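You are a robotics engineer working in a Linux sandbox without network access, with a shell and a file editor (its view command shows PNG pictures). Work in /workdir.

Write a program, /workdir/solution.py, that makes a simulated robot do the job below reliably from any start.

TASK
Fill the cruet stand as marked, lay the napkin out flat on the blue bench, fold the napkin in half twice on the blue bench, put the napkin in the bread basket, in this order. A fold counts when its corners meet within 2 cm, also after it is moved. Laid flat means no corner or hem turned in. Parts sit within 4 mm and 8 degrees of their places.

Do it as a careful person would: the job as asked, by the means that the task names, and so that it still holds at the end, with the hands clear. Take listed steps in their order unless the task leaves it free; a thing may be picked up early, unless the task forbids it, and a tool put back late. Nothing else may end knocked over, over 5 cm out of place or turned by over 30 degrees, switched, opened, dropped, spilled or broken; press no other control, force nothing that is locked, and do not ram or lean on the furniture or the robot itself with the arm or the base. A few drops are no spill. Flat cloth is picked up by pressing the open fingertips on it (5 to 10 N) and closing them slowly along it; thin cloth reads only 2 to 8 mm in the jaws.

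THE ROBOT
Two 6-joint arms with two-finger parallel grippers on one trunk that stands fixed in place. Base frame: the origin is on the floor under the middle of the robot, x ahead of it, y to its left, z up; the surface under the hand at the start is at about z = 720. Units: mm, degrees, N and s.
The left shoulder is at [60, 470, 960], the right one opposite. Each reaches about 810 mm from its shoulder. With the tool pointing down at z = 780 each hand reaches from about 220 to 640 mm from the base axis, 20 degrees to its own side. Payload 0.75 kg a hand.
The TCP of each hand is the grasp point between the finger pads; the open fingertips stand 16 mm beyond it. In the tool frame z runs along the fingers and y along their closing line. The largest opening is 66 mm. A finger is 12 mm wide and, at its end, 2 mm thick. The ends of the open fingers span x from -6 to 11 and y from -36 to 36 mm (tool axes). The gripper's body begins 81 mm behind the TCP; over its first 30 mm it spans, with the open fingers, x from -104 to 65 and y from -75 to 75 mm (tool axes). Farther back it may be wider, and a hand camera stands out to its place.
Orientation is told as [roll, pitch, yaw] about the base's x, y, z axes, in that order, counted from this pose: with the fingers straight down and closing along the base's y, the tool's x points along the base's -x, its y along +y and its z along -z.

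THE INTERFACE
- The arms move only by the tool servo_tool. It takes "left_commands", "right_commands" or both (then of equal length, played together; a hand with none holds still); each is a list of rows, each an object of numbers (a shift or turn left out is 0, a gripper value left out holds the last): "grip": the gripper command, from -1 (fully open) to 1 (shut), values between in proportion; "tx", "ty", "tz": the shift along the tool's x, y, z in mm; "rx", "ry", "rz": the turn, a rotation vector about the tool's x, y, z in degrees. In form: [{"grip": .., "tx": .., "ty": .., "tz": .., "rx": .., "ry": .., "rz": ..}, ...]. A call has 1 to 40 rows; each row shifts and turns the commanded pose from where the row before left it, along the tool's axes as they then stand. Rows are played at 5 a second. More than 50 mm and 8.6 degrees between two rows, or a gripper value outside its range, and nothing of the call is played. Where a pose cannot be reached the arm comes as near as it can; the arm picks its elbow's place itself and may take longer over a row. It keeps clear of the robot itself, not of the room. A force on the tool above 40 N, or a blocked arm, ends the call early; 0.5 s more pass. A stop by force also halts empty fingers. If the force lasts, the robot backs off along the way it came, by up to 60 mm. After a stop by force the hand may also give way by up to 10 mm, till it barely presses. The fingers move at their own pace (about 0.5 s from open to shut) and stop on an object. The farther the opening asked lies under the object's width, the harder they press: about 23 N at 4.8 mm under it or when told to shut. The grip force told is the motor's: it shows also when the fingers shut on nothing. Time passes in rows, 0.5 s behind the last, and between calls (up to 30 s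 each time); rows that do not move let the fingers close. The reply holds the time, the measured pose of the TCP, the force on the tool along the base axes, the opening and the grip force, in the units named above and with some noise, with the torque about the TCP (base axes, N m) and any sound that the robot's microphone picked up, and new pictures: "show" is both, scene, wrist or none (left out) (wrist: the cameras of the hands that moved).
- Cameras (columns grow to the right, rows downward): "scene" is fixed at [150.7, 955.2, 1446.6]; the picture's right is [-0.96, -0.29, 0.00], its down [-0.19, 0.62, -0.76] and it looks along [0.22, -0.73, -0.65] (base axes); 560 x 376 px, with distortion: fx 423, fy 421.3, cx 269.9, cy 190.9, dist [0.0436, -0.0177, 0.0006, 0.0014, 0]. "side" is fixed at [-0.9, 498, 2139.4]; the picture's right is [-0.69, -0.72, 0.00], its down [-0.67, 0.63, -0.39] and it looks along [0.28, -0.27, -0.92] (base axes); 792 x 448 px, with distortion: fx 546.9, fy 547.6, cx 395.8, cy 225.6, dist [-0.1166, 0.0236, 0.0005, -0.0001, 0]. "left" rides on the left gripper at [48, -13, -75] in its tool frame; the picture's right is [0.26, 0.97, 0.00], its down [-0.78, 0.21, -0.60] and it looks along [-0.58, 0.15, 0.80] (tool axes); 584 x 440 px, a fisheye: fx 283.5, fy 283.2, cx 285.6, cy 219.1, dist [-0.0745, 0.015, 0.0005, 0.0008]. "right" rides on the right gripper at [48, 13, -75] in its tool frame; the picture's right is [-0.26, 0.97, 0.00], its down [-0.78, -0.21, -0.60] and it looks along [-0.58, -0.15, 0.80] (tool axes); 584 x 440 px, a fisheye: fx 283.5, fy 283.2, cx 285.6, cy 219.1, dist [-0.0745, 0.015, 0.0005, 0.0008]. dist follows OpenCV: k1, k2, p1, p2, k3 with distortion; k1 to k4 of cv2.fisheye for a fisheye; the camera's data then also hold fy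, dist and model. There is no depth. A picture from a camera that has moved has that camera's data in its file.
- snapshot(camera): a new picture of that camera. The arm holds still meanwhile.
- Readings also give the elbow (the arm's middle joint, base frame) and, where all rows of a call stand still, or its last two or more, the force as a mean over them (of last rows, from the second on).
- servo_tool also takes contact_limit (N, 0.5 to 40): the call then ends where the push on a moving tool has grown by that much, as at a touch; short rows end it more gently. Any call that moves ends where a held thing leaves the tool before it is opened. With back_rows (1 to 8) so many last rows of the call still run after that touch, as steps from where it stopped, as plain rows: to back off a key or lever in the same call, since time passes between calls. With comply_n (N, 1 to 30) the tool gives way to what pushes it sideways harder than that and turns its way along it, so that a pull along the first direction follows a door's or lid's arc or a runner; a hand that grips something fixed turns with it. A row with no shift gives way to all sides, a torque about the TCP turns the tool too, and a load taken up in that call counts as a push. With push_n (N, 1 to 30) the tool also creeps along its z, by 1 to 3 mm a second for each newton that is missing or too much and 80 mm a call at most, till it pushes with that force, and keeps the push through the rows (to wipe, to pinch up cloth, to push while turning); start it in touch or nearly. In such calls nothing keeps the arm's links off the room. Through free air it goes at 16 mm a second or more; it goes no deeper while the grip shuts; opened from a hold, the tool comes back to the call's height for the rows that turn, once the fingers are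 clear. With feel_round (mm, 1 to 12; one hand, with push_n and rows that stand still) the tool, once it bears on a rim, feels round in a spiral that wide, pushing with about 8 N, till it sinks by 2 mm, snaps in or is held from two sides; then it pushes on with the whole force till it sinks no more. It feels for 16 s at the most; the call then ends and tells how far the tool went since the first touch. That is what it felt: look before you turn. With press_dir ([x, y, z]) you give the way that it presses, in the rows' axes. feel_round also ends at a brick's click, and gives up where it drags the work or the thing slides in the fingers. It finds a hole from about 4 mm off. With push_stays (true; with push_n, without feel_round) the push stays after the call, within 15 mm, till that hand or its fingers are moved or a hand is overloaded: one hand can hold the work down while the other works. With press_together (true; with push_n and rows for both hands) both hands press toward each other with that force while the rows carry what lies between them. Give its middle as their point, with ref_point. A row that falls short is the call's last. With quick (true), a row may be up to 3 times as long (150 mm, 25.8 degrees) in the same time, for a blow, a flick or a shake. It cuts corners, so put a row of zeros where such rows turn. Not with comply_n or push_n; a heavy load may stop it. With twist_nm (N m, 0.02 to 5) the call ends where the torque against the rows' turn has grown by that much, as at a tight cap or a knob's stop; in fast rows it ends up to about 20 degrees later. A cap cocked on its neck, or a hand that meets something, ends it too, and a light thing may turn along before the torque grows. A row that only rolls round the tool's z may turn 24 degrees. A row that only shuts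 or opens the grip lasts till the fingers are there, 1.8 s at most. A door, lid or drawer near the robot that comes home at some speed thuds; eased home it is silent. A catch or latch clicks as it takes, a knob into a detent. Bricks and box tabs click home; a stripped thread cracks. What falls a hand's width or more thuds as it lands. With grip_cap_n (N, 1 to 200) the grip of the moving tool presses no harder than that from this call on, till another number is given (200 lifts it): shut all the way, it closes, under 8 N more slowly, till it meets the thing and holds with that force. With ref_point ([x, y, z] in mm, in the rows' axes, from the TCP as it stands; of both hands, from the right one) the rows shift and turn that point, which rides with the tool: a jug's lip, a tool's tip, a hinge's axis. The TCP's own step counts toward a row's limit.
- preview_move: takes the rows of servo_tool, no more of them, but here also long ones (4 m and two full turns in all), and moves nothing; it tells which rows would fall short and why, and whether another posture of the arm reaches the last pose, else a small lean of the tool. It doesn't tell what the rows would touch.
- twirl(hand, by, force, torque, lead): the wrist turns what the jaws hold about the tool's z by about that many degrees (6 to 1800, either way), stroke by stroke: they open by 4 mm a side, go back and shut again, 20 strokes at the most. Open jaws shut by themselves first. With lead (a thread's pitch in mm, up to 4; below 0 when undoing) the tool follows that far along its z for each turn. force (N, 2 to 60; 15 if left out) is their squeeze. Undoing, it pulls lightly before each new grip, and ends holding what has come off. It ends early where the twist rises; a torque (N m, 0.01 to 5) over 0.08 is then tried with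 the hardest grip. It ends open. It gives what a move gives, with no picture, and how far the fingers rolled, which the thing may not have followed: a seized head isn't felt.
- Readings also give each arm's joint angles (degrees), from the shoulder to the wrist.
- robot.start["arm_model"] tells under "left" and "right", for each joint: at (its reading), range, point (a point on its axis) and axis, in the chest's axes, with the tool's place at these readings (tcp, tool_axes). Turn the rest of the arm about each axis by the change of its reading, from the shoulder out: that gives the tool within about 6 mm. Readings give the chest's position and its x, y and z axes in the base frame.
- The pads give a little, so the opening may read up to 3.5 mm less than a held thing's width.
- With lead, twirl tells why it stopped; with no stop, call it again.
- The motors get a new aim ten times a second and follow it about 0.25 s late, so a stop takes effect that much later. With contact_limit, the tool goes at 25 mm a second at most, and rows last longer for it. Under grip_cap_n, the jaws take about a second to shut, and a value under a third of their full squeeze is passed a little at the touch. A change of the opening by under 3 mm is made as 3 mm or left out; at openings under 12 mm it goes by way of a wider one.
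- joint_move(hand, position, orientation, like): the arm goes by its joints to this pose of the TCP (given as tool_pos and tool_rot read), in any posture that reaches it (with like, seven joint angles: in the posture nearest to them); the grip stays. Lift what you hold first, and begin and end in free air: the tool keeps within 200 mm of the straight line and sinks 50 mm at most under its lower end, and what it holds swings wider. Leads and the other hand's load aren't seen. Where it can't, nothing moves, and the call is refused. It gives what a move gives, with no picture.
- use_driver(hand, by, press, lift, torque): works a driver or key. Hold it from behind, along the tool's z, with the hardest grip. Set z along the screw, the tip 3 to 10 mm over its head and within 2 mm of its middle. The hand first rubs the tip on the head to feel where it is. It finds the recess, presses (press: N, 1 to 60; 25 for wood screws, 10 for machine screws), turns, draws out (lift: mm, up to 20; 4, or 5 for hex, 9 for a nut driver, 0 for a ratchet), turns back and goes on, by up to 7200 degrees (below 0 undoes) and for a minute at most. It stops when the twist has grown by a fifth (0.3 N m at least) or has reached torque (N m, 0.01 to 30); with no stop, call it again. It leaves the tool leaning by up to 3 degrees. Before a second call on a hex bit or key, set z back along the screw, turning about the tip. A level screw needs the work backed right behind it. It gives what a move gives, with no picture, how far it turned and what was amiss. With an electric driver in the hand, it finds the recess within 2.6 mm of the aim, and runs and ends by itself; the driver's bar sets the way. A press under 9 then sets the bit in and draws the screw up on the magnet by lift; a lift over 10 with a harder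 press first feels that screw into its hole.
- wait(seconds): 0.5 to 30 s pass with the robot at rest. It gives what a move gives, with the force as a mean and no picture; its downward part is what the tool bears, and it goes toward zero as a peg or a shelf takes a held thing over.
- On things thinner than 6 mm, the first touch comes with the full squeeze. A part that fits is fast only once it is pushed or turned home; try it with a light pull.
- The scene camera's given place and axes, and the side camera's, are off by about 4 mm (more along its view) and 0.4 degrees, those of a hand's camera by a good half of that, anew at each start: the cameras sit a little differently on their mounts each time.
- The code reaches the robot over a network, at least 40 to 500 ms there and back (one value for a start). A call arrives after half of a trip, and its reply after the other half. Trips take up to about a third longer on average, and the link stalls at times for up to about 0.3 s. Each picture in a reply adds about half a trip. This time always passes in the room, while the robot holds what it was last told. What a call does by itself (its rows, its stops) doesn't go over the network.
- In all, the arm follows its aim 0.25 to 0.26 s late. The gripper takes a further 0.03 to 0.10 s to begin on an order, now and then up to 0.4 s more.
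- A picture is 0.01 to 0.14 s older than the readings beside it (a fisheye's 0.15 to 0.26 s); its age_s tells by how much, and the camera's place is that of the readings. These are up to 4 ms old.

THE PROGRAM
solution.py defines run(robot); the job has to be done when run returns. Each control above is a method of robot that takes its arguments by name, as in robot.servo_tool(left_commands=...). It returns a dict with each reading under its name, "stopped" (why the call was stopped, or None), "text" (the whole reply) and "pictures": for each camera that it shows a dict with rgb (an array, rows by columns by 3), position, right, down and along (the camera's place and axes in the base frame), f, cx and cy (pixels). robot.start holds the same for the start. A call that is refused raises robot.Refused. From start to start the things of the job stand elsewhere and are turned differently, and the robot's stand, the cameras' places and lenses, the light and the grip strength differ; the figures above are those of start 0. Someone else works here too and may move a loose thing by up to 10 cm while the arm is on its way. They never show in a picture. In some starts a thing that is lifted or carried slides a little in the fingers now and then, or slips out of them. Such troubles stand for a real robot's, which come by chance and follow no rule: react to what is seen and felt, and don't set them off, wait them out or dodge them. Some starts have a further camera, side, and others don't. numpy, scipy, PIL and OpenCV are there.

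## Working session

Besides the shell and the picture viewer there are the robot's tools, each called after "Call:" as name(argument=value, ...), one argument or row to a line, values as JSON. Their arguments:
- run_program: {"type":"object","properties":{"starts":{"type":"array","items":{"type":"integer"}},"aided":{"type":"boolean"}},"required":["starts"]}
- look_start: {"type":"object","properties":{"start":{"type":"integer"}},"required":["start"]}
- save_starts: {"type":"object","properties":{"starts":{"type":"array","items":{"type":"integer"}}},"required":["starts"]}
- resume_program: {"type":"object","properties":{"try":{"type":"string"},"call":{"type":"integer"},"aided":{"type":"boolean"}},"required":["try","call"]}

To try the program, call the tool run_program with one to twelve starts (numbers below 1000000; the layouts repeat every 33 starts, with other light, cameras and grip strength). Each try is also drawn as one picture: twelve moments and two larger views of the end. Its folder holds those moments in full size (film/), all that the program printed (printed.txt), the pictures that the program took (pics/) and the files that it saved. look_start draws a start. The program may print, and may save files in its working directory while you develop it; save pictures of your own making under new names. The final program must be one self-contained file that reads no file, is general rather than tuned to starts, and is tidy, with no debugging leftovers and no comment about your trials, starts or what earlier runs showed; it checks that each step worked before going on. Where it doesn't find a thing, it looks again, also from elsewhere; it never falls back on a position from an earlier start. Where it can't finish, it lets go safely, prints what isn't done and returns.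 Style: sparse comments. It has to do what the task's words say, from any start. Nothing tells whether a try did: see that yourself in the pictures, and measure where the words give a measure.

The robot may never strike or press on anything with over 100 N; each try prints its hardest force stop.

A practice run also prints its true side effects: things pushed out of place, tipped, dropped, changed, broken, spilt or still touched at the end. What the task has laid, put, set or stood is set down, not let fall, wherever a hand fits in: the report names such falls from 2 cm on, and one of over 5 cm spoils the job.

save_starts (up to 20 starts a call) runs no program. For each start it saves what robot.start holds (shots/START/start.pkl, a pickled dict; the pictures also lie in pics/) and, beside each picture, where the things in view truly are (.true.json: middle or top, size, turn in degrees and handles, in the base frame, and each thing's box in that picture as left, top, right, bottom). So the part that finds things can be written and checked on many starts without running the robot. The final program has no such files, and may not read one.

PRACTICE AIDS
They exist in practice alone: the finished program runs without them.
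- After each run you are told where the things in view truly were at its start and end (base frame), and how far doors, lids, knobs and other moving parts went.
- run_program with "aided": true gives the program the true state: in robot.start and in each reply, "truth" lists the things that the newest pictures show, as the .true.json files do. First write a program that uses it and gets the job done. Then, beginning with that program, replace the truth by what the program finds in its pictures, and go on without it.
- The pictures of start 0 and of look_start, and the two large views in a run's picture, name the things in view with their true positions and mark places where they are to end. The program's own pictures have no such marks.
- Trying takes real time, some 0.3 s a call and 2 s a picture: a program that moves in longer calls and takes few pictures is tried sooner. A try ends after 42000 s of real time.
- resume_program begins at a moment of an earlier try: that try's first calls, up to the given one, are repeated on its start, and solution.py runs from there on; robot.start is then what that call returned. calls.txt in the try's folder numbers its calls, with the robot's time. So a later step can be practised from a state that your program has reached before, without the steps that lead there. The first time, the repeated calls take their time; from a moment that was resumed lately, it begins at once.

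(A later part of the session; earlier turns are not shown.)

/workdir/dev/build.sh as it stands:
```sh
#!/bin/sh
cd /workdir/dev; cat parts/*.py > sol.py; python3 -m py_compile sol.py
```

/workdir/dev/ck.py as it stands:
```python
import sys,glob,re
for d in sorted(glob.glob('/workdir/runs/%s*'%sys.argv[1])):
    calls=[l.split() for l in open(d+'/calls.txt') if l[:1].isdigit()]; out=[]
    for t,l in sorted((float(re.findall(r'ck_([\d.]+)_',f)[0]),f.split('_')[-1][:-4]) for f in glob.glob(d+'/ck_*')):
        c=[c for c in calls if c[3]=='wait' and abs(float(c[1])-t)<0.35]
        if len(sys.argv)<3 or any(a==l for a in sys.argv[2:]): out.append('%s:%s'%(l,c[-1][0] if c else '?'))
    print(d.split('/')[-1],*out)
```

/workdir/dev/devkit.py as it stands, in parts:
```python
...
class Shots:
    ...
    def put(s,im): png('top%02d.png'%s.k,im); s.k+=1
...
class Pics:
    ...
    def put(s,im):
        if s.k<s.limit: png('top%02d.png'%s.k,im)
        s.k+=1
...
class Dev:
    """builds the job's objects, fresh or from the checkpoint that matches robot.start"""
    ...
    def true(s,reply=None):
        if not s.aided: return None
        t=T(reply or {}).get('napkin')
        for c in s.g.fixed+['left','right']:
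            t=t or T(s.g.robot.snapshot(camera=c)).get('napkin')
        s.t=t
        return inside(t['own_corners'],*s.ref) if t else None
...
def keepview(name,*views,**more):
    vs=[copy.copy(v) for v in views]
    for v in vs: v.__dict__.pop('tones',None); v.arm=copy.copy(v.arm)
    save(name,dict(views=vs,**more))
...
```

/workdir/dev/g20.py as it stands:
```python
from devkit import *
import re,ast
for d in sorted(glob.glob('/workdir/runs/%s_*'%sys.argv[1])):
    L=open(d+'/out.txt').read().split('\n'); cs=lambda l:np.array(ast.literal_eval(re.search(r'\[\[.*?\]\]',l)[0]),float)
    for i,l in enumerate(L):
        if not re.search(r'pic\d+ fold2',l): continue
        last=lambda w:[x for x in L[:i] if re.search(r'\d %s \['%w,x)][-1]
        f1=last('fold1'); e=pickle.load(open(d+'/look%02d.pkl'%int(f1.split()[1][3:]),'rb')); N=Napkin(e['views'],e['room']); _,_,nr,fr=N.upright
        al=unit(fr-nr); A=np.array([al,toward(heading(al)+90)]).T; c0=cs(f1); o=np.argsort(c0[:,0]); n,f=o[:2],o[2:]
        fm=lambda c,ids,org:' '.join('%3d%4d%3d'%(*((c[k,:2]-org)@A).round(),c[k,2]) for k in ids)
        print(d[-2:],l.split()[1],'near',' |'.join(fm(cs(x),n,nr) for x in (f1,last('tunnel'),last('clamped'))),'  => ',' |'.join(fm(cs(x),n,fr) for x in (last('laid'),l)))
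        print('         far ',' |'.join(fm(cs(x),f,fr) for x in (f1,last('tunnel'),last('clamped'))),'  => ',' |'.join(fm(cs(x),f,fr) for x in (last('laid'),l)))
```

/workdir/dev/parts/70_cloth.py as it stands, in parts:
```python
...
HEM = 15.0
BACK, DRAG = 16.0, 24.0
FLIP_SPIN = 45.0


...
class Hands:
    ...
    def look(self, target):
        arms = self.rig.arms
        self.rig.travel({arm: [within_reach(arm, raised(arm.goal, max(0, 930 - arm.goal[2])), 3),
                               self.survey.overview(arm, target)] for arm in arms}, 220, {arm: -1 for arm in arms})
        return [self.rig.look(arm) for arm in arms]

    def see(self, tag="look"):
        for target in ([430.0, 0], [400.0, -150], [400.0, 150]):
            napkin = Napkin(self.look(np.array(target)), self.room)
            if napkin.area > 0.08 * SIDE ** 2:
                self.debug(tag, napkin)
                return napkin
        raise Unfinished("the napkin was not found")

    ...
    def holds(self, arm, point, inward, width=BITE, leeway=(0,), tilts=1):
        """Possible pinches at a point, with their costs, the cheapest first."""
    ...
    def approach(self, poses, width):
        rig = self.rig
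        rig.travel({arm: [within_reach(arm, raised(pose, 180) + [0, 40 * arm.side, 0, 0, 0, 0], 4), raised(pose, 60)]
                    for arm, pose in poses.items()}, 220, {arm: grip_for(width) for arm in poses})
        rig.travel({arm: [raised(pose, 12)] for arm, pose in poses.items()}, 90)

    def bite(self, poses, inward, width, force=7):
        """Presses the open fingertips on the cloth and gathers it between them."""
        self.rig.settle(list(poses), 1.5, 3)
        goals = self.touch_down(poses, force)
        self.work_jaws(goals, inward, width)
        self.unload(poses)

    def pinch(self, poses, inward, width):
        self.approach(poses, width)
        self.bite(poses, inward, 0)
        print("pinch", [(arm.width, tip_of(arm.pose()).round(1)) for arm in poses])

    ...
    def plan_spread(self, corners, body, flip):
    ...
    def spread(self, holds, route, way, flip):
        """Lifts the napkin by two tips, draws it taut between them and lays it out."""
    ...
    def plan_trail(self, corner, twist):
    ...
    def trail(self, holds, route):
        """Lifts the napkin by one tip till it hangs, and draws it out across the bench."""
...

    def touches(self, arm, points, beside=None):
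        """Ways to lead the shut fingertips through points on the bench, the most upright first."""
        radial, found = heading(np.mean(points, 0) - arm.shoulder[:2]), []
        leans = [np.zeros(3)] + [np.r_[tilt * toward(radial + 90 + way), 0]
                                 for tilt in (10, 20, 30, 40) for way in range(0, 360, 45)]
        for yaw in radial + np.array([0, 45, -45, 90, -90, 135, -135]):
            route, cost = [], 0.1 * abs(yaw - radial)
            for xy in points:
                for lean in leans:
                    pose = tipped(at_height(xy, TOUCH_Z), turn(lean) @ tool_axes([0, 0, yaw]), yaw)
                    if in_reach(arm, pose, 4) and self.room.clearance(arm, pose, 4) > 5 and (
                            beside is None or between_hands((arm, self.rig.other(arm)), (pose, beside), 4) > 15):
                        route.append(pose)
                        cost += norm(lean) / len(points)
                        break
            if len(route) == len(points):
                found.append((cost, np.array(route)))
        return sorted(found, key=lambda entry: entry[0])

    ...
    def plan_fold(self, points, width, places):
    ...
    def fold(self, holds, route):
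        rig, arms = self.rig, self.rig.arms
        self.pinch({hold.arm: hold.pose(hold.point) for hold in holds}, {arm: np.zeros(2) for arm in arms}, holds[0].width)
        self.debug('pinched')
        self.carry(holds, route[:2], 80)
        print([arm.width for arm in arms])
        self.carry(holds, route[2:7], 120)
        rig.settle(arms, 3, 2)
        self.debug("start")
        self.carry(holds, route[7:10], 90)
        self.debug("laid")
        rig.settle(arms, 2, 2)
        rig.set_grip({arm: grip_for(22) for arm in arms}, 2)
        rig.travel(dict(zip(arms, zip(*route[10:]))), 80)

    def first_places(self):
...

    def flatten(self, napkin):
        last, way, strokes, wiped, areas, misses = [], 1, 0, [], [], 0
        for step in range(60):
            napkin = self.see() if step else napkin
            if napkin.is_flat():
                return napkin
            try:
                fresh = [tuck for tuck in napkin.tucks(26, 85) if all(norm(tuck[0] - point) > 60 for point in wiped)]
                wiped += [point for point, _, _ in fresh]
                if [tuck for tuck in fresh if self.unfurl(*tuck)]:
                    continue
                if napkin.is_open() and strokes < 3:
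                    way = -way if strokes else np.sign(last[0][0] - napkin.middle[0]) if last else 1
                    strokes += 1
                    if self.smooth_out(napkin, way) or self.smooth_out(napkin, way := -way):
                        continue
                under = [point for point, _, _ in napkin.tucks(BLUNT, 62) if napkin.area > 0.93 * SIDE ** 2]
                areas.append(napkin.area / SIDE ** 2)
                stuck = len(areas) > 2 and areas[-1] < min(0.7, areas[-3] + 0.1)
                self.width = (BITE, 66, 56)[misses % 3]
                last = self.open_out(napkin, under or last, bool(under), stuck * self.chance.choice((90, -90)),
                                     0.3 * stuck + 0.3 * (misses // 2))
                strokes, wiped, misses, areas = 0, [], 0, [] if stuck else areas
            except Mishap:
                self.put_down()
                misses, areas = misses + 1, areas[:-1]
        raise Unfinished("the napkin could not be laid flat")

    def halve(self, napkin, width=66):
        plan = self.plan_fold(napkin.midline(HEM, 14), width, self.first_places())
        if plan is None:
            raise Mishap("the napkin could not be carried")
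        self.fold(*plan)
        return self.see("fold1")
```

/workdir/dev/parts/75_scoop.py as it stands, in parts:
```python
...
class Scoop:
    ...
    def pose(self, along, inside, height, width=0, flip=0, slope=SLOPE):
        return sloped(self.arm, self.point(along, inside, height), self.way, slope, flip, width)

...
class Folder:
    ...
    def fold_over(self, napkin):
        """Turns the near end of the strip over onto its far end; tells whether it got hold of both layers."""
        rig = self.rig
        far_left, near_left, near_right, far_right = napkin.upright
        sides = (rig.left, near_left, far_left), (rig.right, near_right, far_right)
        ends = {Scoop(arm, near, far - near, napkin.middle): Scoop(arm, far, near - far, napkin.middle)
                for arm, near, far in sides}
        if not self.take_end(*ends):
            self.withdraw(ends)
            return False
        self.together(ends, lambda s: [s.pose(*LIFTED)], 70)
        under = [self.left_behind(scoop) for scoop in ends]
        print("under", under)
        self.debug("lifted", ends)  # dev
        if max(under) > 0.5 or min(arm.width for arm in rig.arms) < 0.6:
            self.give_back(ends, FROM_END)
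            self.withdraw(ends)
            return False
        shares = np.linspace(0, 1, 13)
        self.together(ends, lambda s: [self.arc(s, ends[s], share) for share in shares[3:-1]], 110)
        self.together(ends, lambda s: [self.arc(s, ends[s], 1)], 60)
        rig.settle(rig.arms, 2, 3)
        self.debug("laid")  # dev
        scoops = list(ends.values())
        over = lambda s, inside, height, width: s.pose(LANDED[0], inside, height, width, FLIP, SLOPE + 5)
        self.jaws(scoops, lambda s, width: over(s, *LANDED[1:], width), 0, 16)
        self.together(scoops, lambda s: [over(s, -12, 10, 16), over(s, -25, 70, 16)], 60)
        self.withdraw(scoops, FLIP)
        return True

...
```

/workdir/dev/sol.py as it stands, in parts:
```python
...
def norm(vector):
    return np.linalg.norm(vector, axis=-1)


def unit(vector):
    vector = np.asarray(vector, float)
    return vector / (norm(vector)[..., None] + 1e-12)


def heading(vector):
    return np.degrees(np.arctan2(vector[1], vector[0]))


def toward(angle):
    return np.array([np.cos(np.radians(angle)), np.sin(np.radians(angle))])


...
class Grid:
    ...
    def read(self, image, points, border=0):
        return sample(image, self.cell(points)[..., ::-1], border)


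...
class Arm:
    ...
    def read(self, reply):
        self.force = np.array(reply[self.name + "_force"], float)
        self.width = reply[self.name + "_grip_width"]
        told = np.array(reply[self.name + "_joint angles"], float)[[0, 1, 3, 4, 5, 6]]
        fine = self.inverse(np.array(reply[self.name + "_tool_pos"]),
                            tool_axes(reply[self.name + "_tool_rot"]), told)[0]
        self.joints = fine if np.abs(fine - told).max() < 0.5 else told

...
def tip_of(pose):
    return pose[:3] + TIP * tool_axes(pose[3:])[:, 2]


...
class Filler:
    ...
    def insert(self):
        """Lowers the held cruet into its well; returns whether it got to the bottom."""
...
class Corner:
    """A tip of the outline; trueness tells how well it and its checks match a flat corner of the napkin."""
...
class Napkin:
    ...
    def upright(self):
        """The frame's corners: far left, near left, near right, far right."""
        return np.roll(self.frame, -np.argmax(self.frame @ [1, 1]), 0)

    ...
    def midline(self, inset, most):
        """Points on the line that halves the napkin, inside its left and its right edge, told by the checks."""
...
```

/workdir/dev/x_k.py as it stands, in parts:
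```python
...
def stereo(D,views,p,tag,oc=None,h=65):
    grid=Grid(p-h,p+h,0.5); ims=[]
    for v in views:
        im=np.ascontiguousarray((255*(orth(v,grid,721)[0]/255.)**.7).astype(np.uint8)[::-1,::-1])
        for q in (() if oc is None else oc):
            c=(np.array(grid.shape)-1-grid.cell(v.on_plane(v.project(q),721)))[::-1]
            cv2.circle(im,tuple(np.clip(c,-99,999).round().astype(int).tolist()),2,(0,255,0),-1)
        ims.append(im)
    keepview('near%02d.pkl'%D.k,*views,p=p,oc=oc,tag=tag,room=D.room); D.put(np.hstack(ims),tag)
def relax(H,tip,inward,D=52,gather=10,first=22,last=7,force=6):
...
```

View /workdir/dev/o.png

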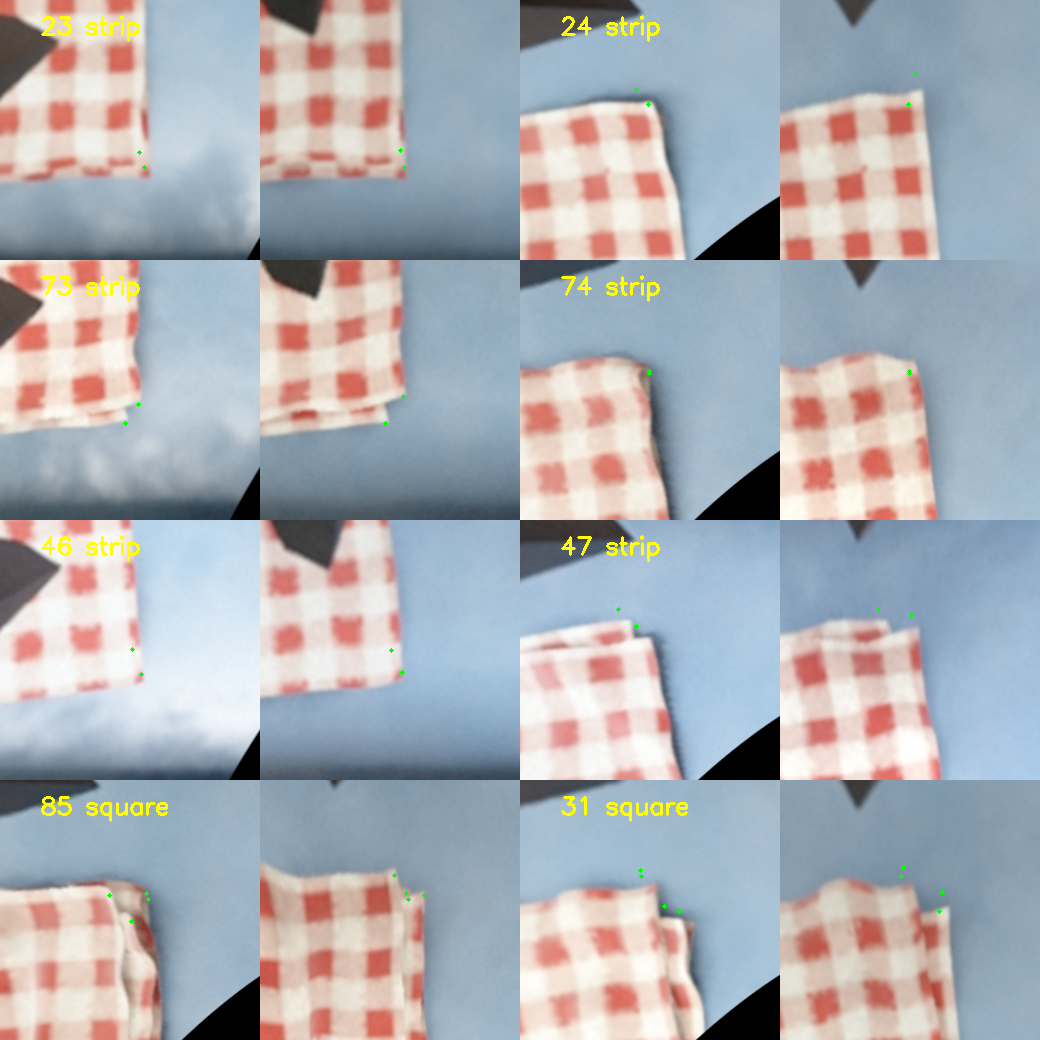

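```bash
cd /workdir/dev
python3 - <<'E'
p='parts/70_cloth.py'; s=open(p).read()
s=s.replace('''    def touches(self''','''    def unfold(self, napkin, tips):
        """Opens a folded napkin by its top layer, whose own corners lie near these points."""
        self.width = 40
        corners = [Corner(napkin, np.argmin(norm(napkin.outline - tip))) for tip in tips]
        for corner in corners:
            corner.tip = corner.tip + 8 * toward(corner.inward)
        plans = (self.plan_spread(pair, napkin.middle, False) for pair in itertools.permutations(corners, 2))
        if plan := next(filter(None, plans), None):
            self.spread(*plan)
        elif plan := self.plan_trail(corners[0], 0):
            self.trail(*plan)
        print("unfold", plan and len(plan[0]))
        return [tip_of(hold.arm.goal)[:2] for hold in plan[0]] if plan else []

    def touches(self''')
s=s.replace('''    def flatten(self, napkin):
        last, way, strokes, wiped, areas, misses = [], 1, 0, [], [], 0
        for step in range(60):
            napkin = self.see() if step else napkin
''','''    def flatten(self, napkin, last=()):
        way, strokes, wiped, areas, misses = 1, 0, [], [], 0
        for step in range(60):
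            napkin = self.see() if step or last else napkin
''')
s=s.replace('''    def halve(self, napkin, width=66):
        plan = self.plan_fold(napkin.midline(HEM, 14), width, self.first_places())''','''    def halve(self, napkin, width=66, beyond=4):
        points = napkin.midline(HEM, 14)
        points += beyond * toward(heading(points[0] - points[1]) - 90)
        plan = self.plan_fold(points, width, self.first_places())''')
s=s.replace('''    def pinch(self, poses, inward, width):
        self.approach(poses, width)
        self.bite(poses, inward, 0)''','''    def pinch(self, poses, inward, width, force=7):
        self.approach(poses, width)
        self.debug("hover")
        self.bite(poses, inward, 0, force)''')
s=s.replace("{arm: np.zeros(2) for arm in arms}, holds[0].width)","{arm: np.zeros(2) for arm in arms}, holds[0].width, RIDGE_FORCE)").replace("FLIP_SPIN = 45.0","FLIP_SPIN = 45.0\nRIDGE_FORCE = 7")
open(p,'w').write(s)
p='parts/75_scoop.py'; s=open(p).read()
s=s.replace("max(under) > 0.5","max(under) > 0.03")
open(p,'w').write(s)
E
./build.sh; grep -h "^fold" ../runs/120_*/out.txt | sed 's/array//g; s/  */ /g' | sort | uniq -c; python3 ck.py 120_start34 look.2;  python3 ck.py 120_start45 look.3; python3 ck.py 120_start40 look.3
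cat > x_f.py <<'E'
from x_k import *
def report(D,flat):
    Fo=D.true(); c=flat.mean(0); ids={(sx,sy):np.argmax((flat-c)[:,:2]@[sx,sy]) for sx in(1,-1) for sy in (1,-1)}
    al=unit((Fo[ids[1,1]]+Fo[ids[-1,1]]-Fo[ids[1,-1]]-Fo[ids[-1,-1]])[:2]); ou=toward(heading(al)-90)
    print('FOLD1 out/al/z',[np.array([d[:2]@ou,d[:2]@al,d[2]]).round() for d in (Fo[ids[1,s]]-Fo[ids[-1,s]] for s in (1,-1))])
def wrists(D,tags):
    g=D.g; dbg=D.H.debug
    def debug(tag,*a):
        if tag in tags and D.folding:
            V=[g.look(arm) for arm in g.arms]; keepview('near%02d.pkl'%D.k,*V,tag=tag); D.put(np.hstack([v.rgb for v in V]),tag); print(tag,[np.r_[tip_of(a.pose()),a.pose()[3]] for a in g.arms])
        dbg(tag,*a)
    D.H.debug=debug
def go(robot,beyond=4,force=7,width=66,unfold=True,tags=('hover','pinched')):
    D=Dev(robot); g,S,H=D.g,D.S,D.H; D.says=('pinched',); wrists(D,tags); sol.RIDGE_FORCE=force
    N=H.see(); flat=D.true(); D.folding=True
    N=H.halve(N,width,beyond); report(D,flat); D.folding=False
    if unfold: H.unfold(N,N.upright[:1:-1]); H.see()
E
cat > ../solution.py <<'E'
import sys; sys.path.insert(0,'/workdir/dev')
from x_f import *
def run(robot): go(robot)
E
python3 -c "import x_f"
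```

```text
      1 fold (([409.8, 59.8]), 5, ([-0.1, 1. ]), 60) [(-85, 0), (95, 0)]
      2 fold (([409.8, 59.8]), 5, ([-0.1, 1. ]), 60) [(85, 0), (85, 0)]
      1 fold (([409.8, 59.8]), 5, ([-0.1, 1. ]), 60) [(87, 0), (87, 0)]
      2 fold (([409.8, 59.8]), 5, ([-0.1, 1. ]), 60) [(89, 0), (89, 0)]
      2 fold (([409.8, 59.8]), 5, ([-0.1, 1. ]), 60) [(90, 0), (90, 0)]
      3 fold (([409.8, 59.8]), 5, ([-0.1, 1. ]), 60) [(91, 0), (91, 0)]
      1 fold (([409.8, 74.8]), 5, ([-0.1, 1. ]), 60) [(86, 0), (86, 0)]
      1 fold (([409.8, 74.8]), 5, ([-0.1, 1. ]), 60) [(91, 0), (91, 0)]
      1 fold (([409.8, 74.8]), 5, ([-0.1, 1. ]), 60) [(92, 0), (92, 0)]
120_start34 look.2:481
120_start45 look.3:400
120_start40 look.3:507
```

Call:
resume_program(
  try="120_start34",
  call=481,
  aided=true,
)

```text
start 34: the program ran to its end; ended at 790 s after 73 calls; force stops 0; side effects: none; picture: runs/121_start34/film.png
truly, at the start (base frame, mm): cruet stand middle [269.0, 304.0, 798.0], turned -81.0 degrees; oil flask middle [443.0, 280.0, 783.0], turned -5.0 degrees; vinegar flask middle [529.0, 405.0, 783.0], turned 166.0 degrees; salt shaker middle [552.0, 35.0, 752.0], turned 97.0 degrees; pepper shaker middle [425.0, 163.0, 752.0], turned -55.0 degrees; toothpick pot middle [415.0, 430.0, 753.0], turned -29.0 degrees; napkin middle [404.0, -35.0, 739.0], its own corners [[337.0, -41.0, 721.0], [445.0, -125.0, 722.0], [393.0, 58.0, 746.0], [335.0, 75.0, 721.0]], 20% lying open; blue bench top [440.0, -40.0, 720.0], turned -90.0 degrees; bread basket top [355.0, -360.0, 726.0], turned -90.0 degrees; bread basket middle [355.0, -360.0, 735.0], turned -90.0 degrees
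truly, at the end (base frame, mm): cruet stand middle [323.0, 342.0, 798.0], turned -81.0 degrees; oil flask middle [343.0, 389.0, 791.0], turned -12.0 degrees; vinegar flask middle [357.0, 303.0, 791.0], turned -98.0 degrees; salt shaker middle [278.0, 391.0, 760.0], turned 81.0 degrees; pepper shaker middle [296.0, 280.0, 760.0], turned -26.0 degrees; toothpick pot middle [288.0, 336.0, 761.0], turned 32.0 degrees; napkin middle [343.0, -2.0, 728.0], its own corners [[307.0, 25.0, 721.0], [234.0, 174.0, 722.0], [252.0, -155.0, 721.0], [304.0, -117.0, 722.0]], 49% lying open; blue bench top [440.0, -40.0, 720.0], turned -90.0 degrees; bread basket top [383.0, -370.0, 726.0], turned -89.0 degrees; bread basket middle [383.0, -370.0, 735.0], turned -89.0 degrees
 676 pic0 look [[323, -207, 1], [654, -181, 2], [629, 148, 2], [297, 127, 1]] 0.99 top 9 shear 0.4 333 332
   seen 1.016 [332. 336. 333. 330.] -1.1 [2. 4. 2. 3.] [4. 3.] [9, 14, 15, 12] 
midline [-0.1 -1.7] [1.6 1.5]
fold (array([409.8,  59.8]), 5, array([-0.1,  1. ]), 60) [(95, 0), (95, 0)]
hover [array([465.8, 123.1, 730.7,   0.1]), array([ 493.1, -177.3,  735.2,   -0.2])]
pinch [(2.5, array([462.4, 120.4, 722.8])), (2.8, array([ 489.5, -178.2,  721.2]))]
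pinched [array([462.2, 120.7, 723. ,  -0.5]), array([ 489.4, -178.4,  721.4,   -0. ])]
 707 pinched [[353, -209, 1], [624, -183, 2], [598, 147, 2], [327, 127, 1]] 0.83 top 22 shear -0.3 272 334
[2.5, 2.8]
 731 pic3 fold1 [[253, -88, 1], [258, -92, 3], [588, -58, 7], [587, -62, 7]] 0.48 top 24 gaps [6, 4]
   seen 0.481 [334. 156. 337. 156.]  [3. 3. 2. 7.] [5. 5.] [16, 14, 21, 18] [157. 157.]
FOLD1 out/al/z [array([-4.,  1.,  0.]), array([3., 5., 2.])]
pinch [(2.2, array([293.6, -43.4, 724.2])), (1.7, array([536.8, -23.3, 724.6]))]
span 268.0 [2.2, 1.4]
OFF left 762.9 [ 651.3  139.9 1034.6   43.3    6.7 -134.7] [-1.4 -1.5 11.9  0.5  0.2 -0.2] 20 left joints allow a turn about the tool's z of: [60.0, -280.0] / right joints allow a turn about the tool's z of: [100.0, -250.0]
unfold 2
 787 pic4 look [[311, 23, 1], [239, 173, 2], [254, -156, 1], [307, -119, 2]] 0.49 top 44 gaps [64]
   seen 0.507 [171. 298. 181. 343.]  [ 4.  2. 17. 13.] [14.  5.] [14, 14, 46, 17]
```

```bash
cd /workdir; ls; wc -l dev/parts/*.py; cat dev/build.sh; cat dev/final.py
```

```text
dev
pics
runs
shots
solution.py
start0
   398 dev/parts/10_base.py
   253 dev/parts/20_stand.py
   172 dev/parts/30_room.py
   242 dev/parts/40_things.py
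   160 dev/parts/50_survey.py
    86 dev/parts/52_mover.py
   468 dev/parts/55_fill.py
   221 dev/parts/60_napkin.py
   518 dev/parts/70_cloth.py
   239 dev/parts/75_scoop.py
   105 dev/parts/80_job.py
  2862 total
#!/bin/sh
cd /workdir/dev; cat parts/*.py > sol.py; python3 -m py_compile sol.py
"""parts -> /workdir/dev/final_solution.py (no prints, no hooks)"""
import re,glob,sys,ast
src=''.join(open(f).read() for f in sorted(glob.glob('/workdir/dev/parts/*.py'))); out=[]
for l in src.split('\n'):
    t=l.strip()
    if t.endswith('# keep'): out.append(l[:-len('  # keep')]); continue
    if t.endswith('# dev') or re.match(r'(print|self\.debug|self\.hands\.debug)\(',t): continue
    out.append(l)
s='\n'.join(out)
s=re.sub(r'\.see\("fold[12]"\)','.see()',s).replace('def see(self, tag="look")','def see(self)').replace('except Mishap as mishap:\n                self.','except Mishap:\n                self.')
ast.parse(s); open('/workdir/dev/final_solution.py','w').write(s)
print(len(s.split('\n')),'lines; long:',[i+1 for i,l in enumerate(s.split('\n')) if len(l)>120][:60]); print([l.strip() for l in s.split('\n') if 'debug' in l or 'print(' in l])
```

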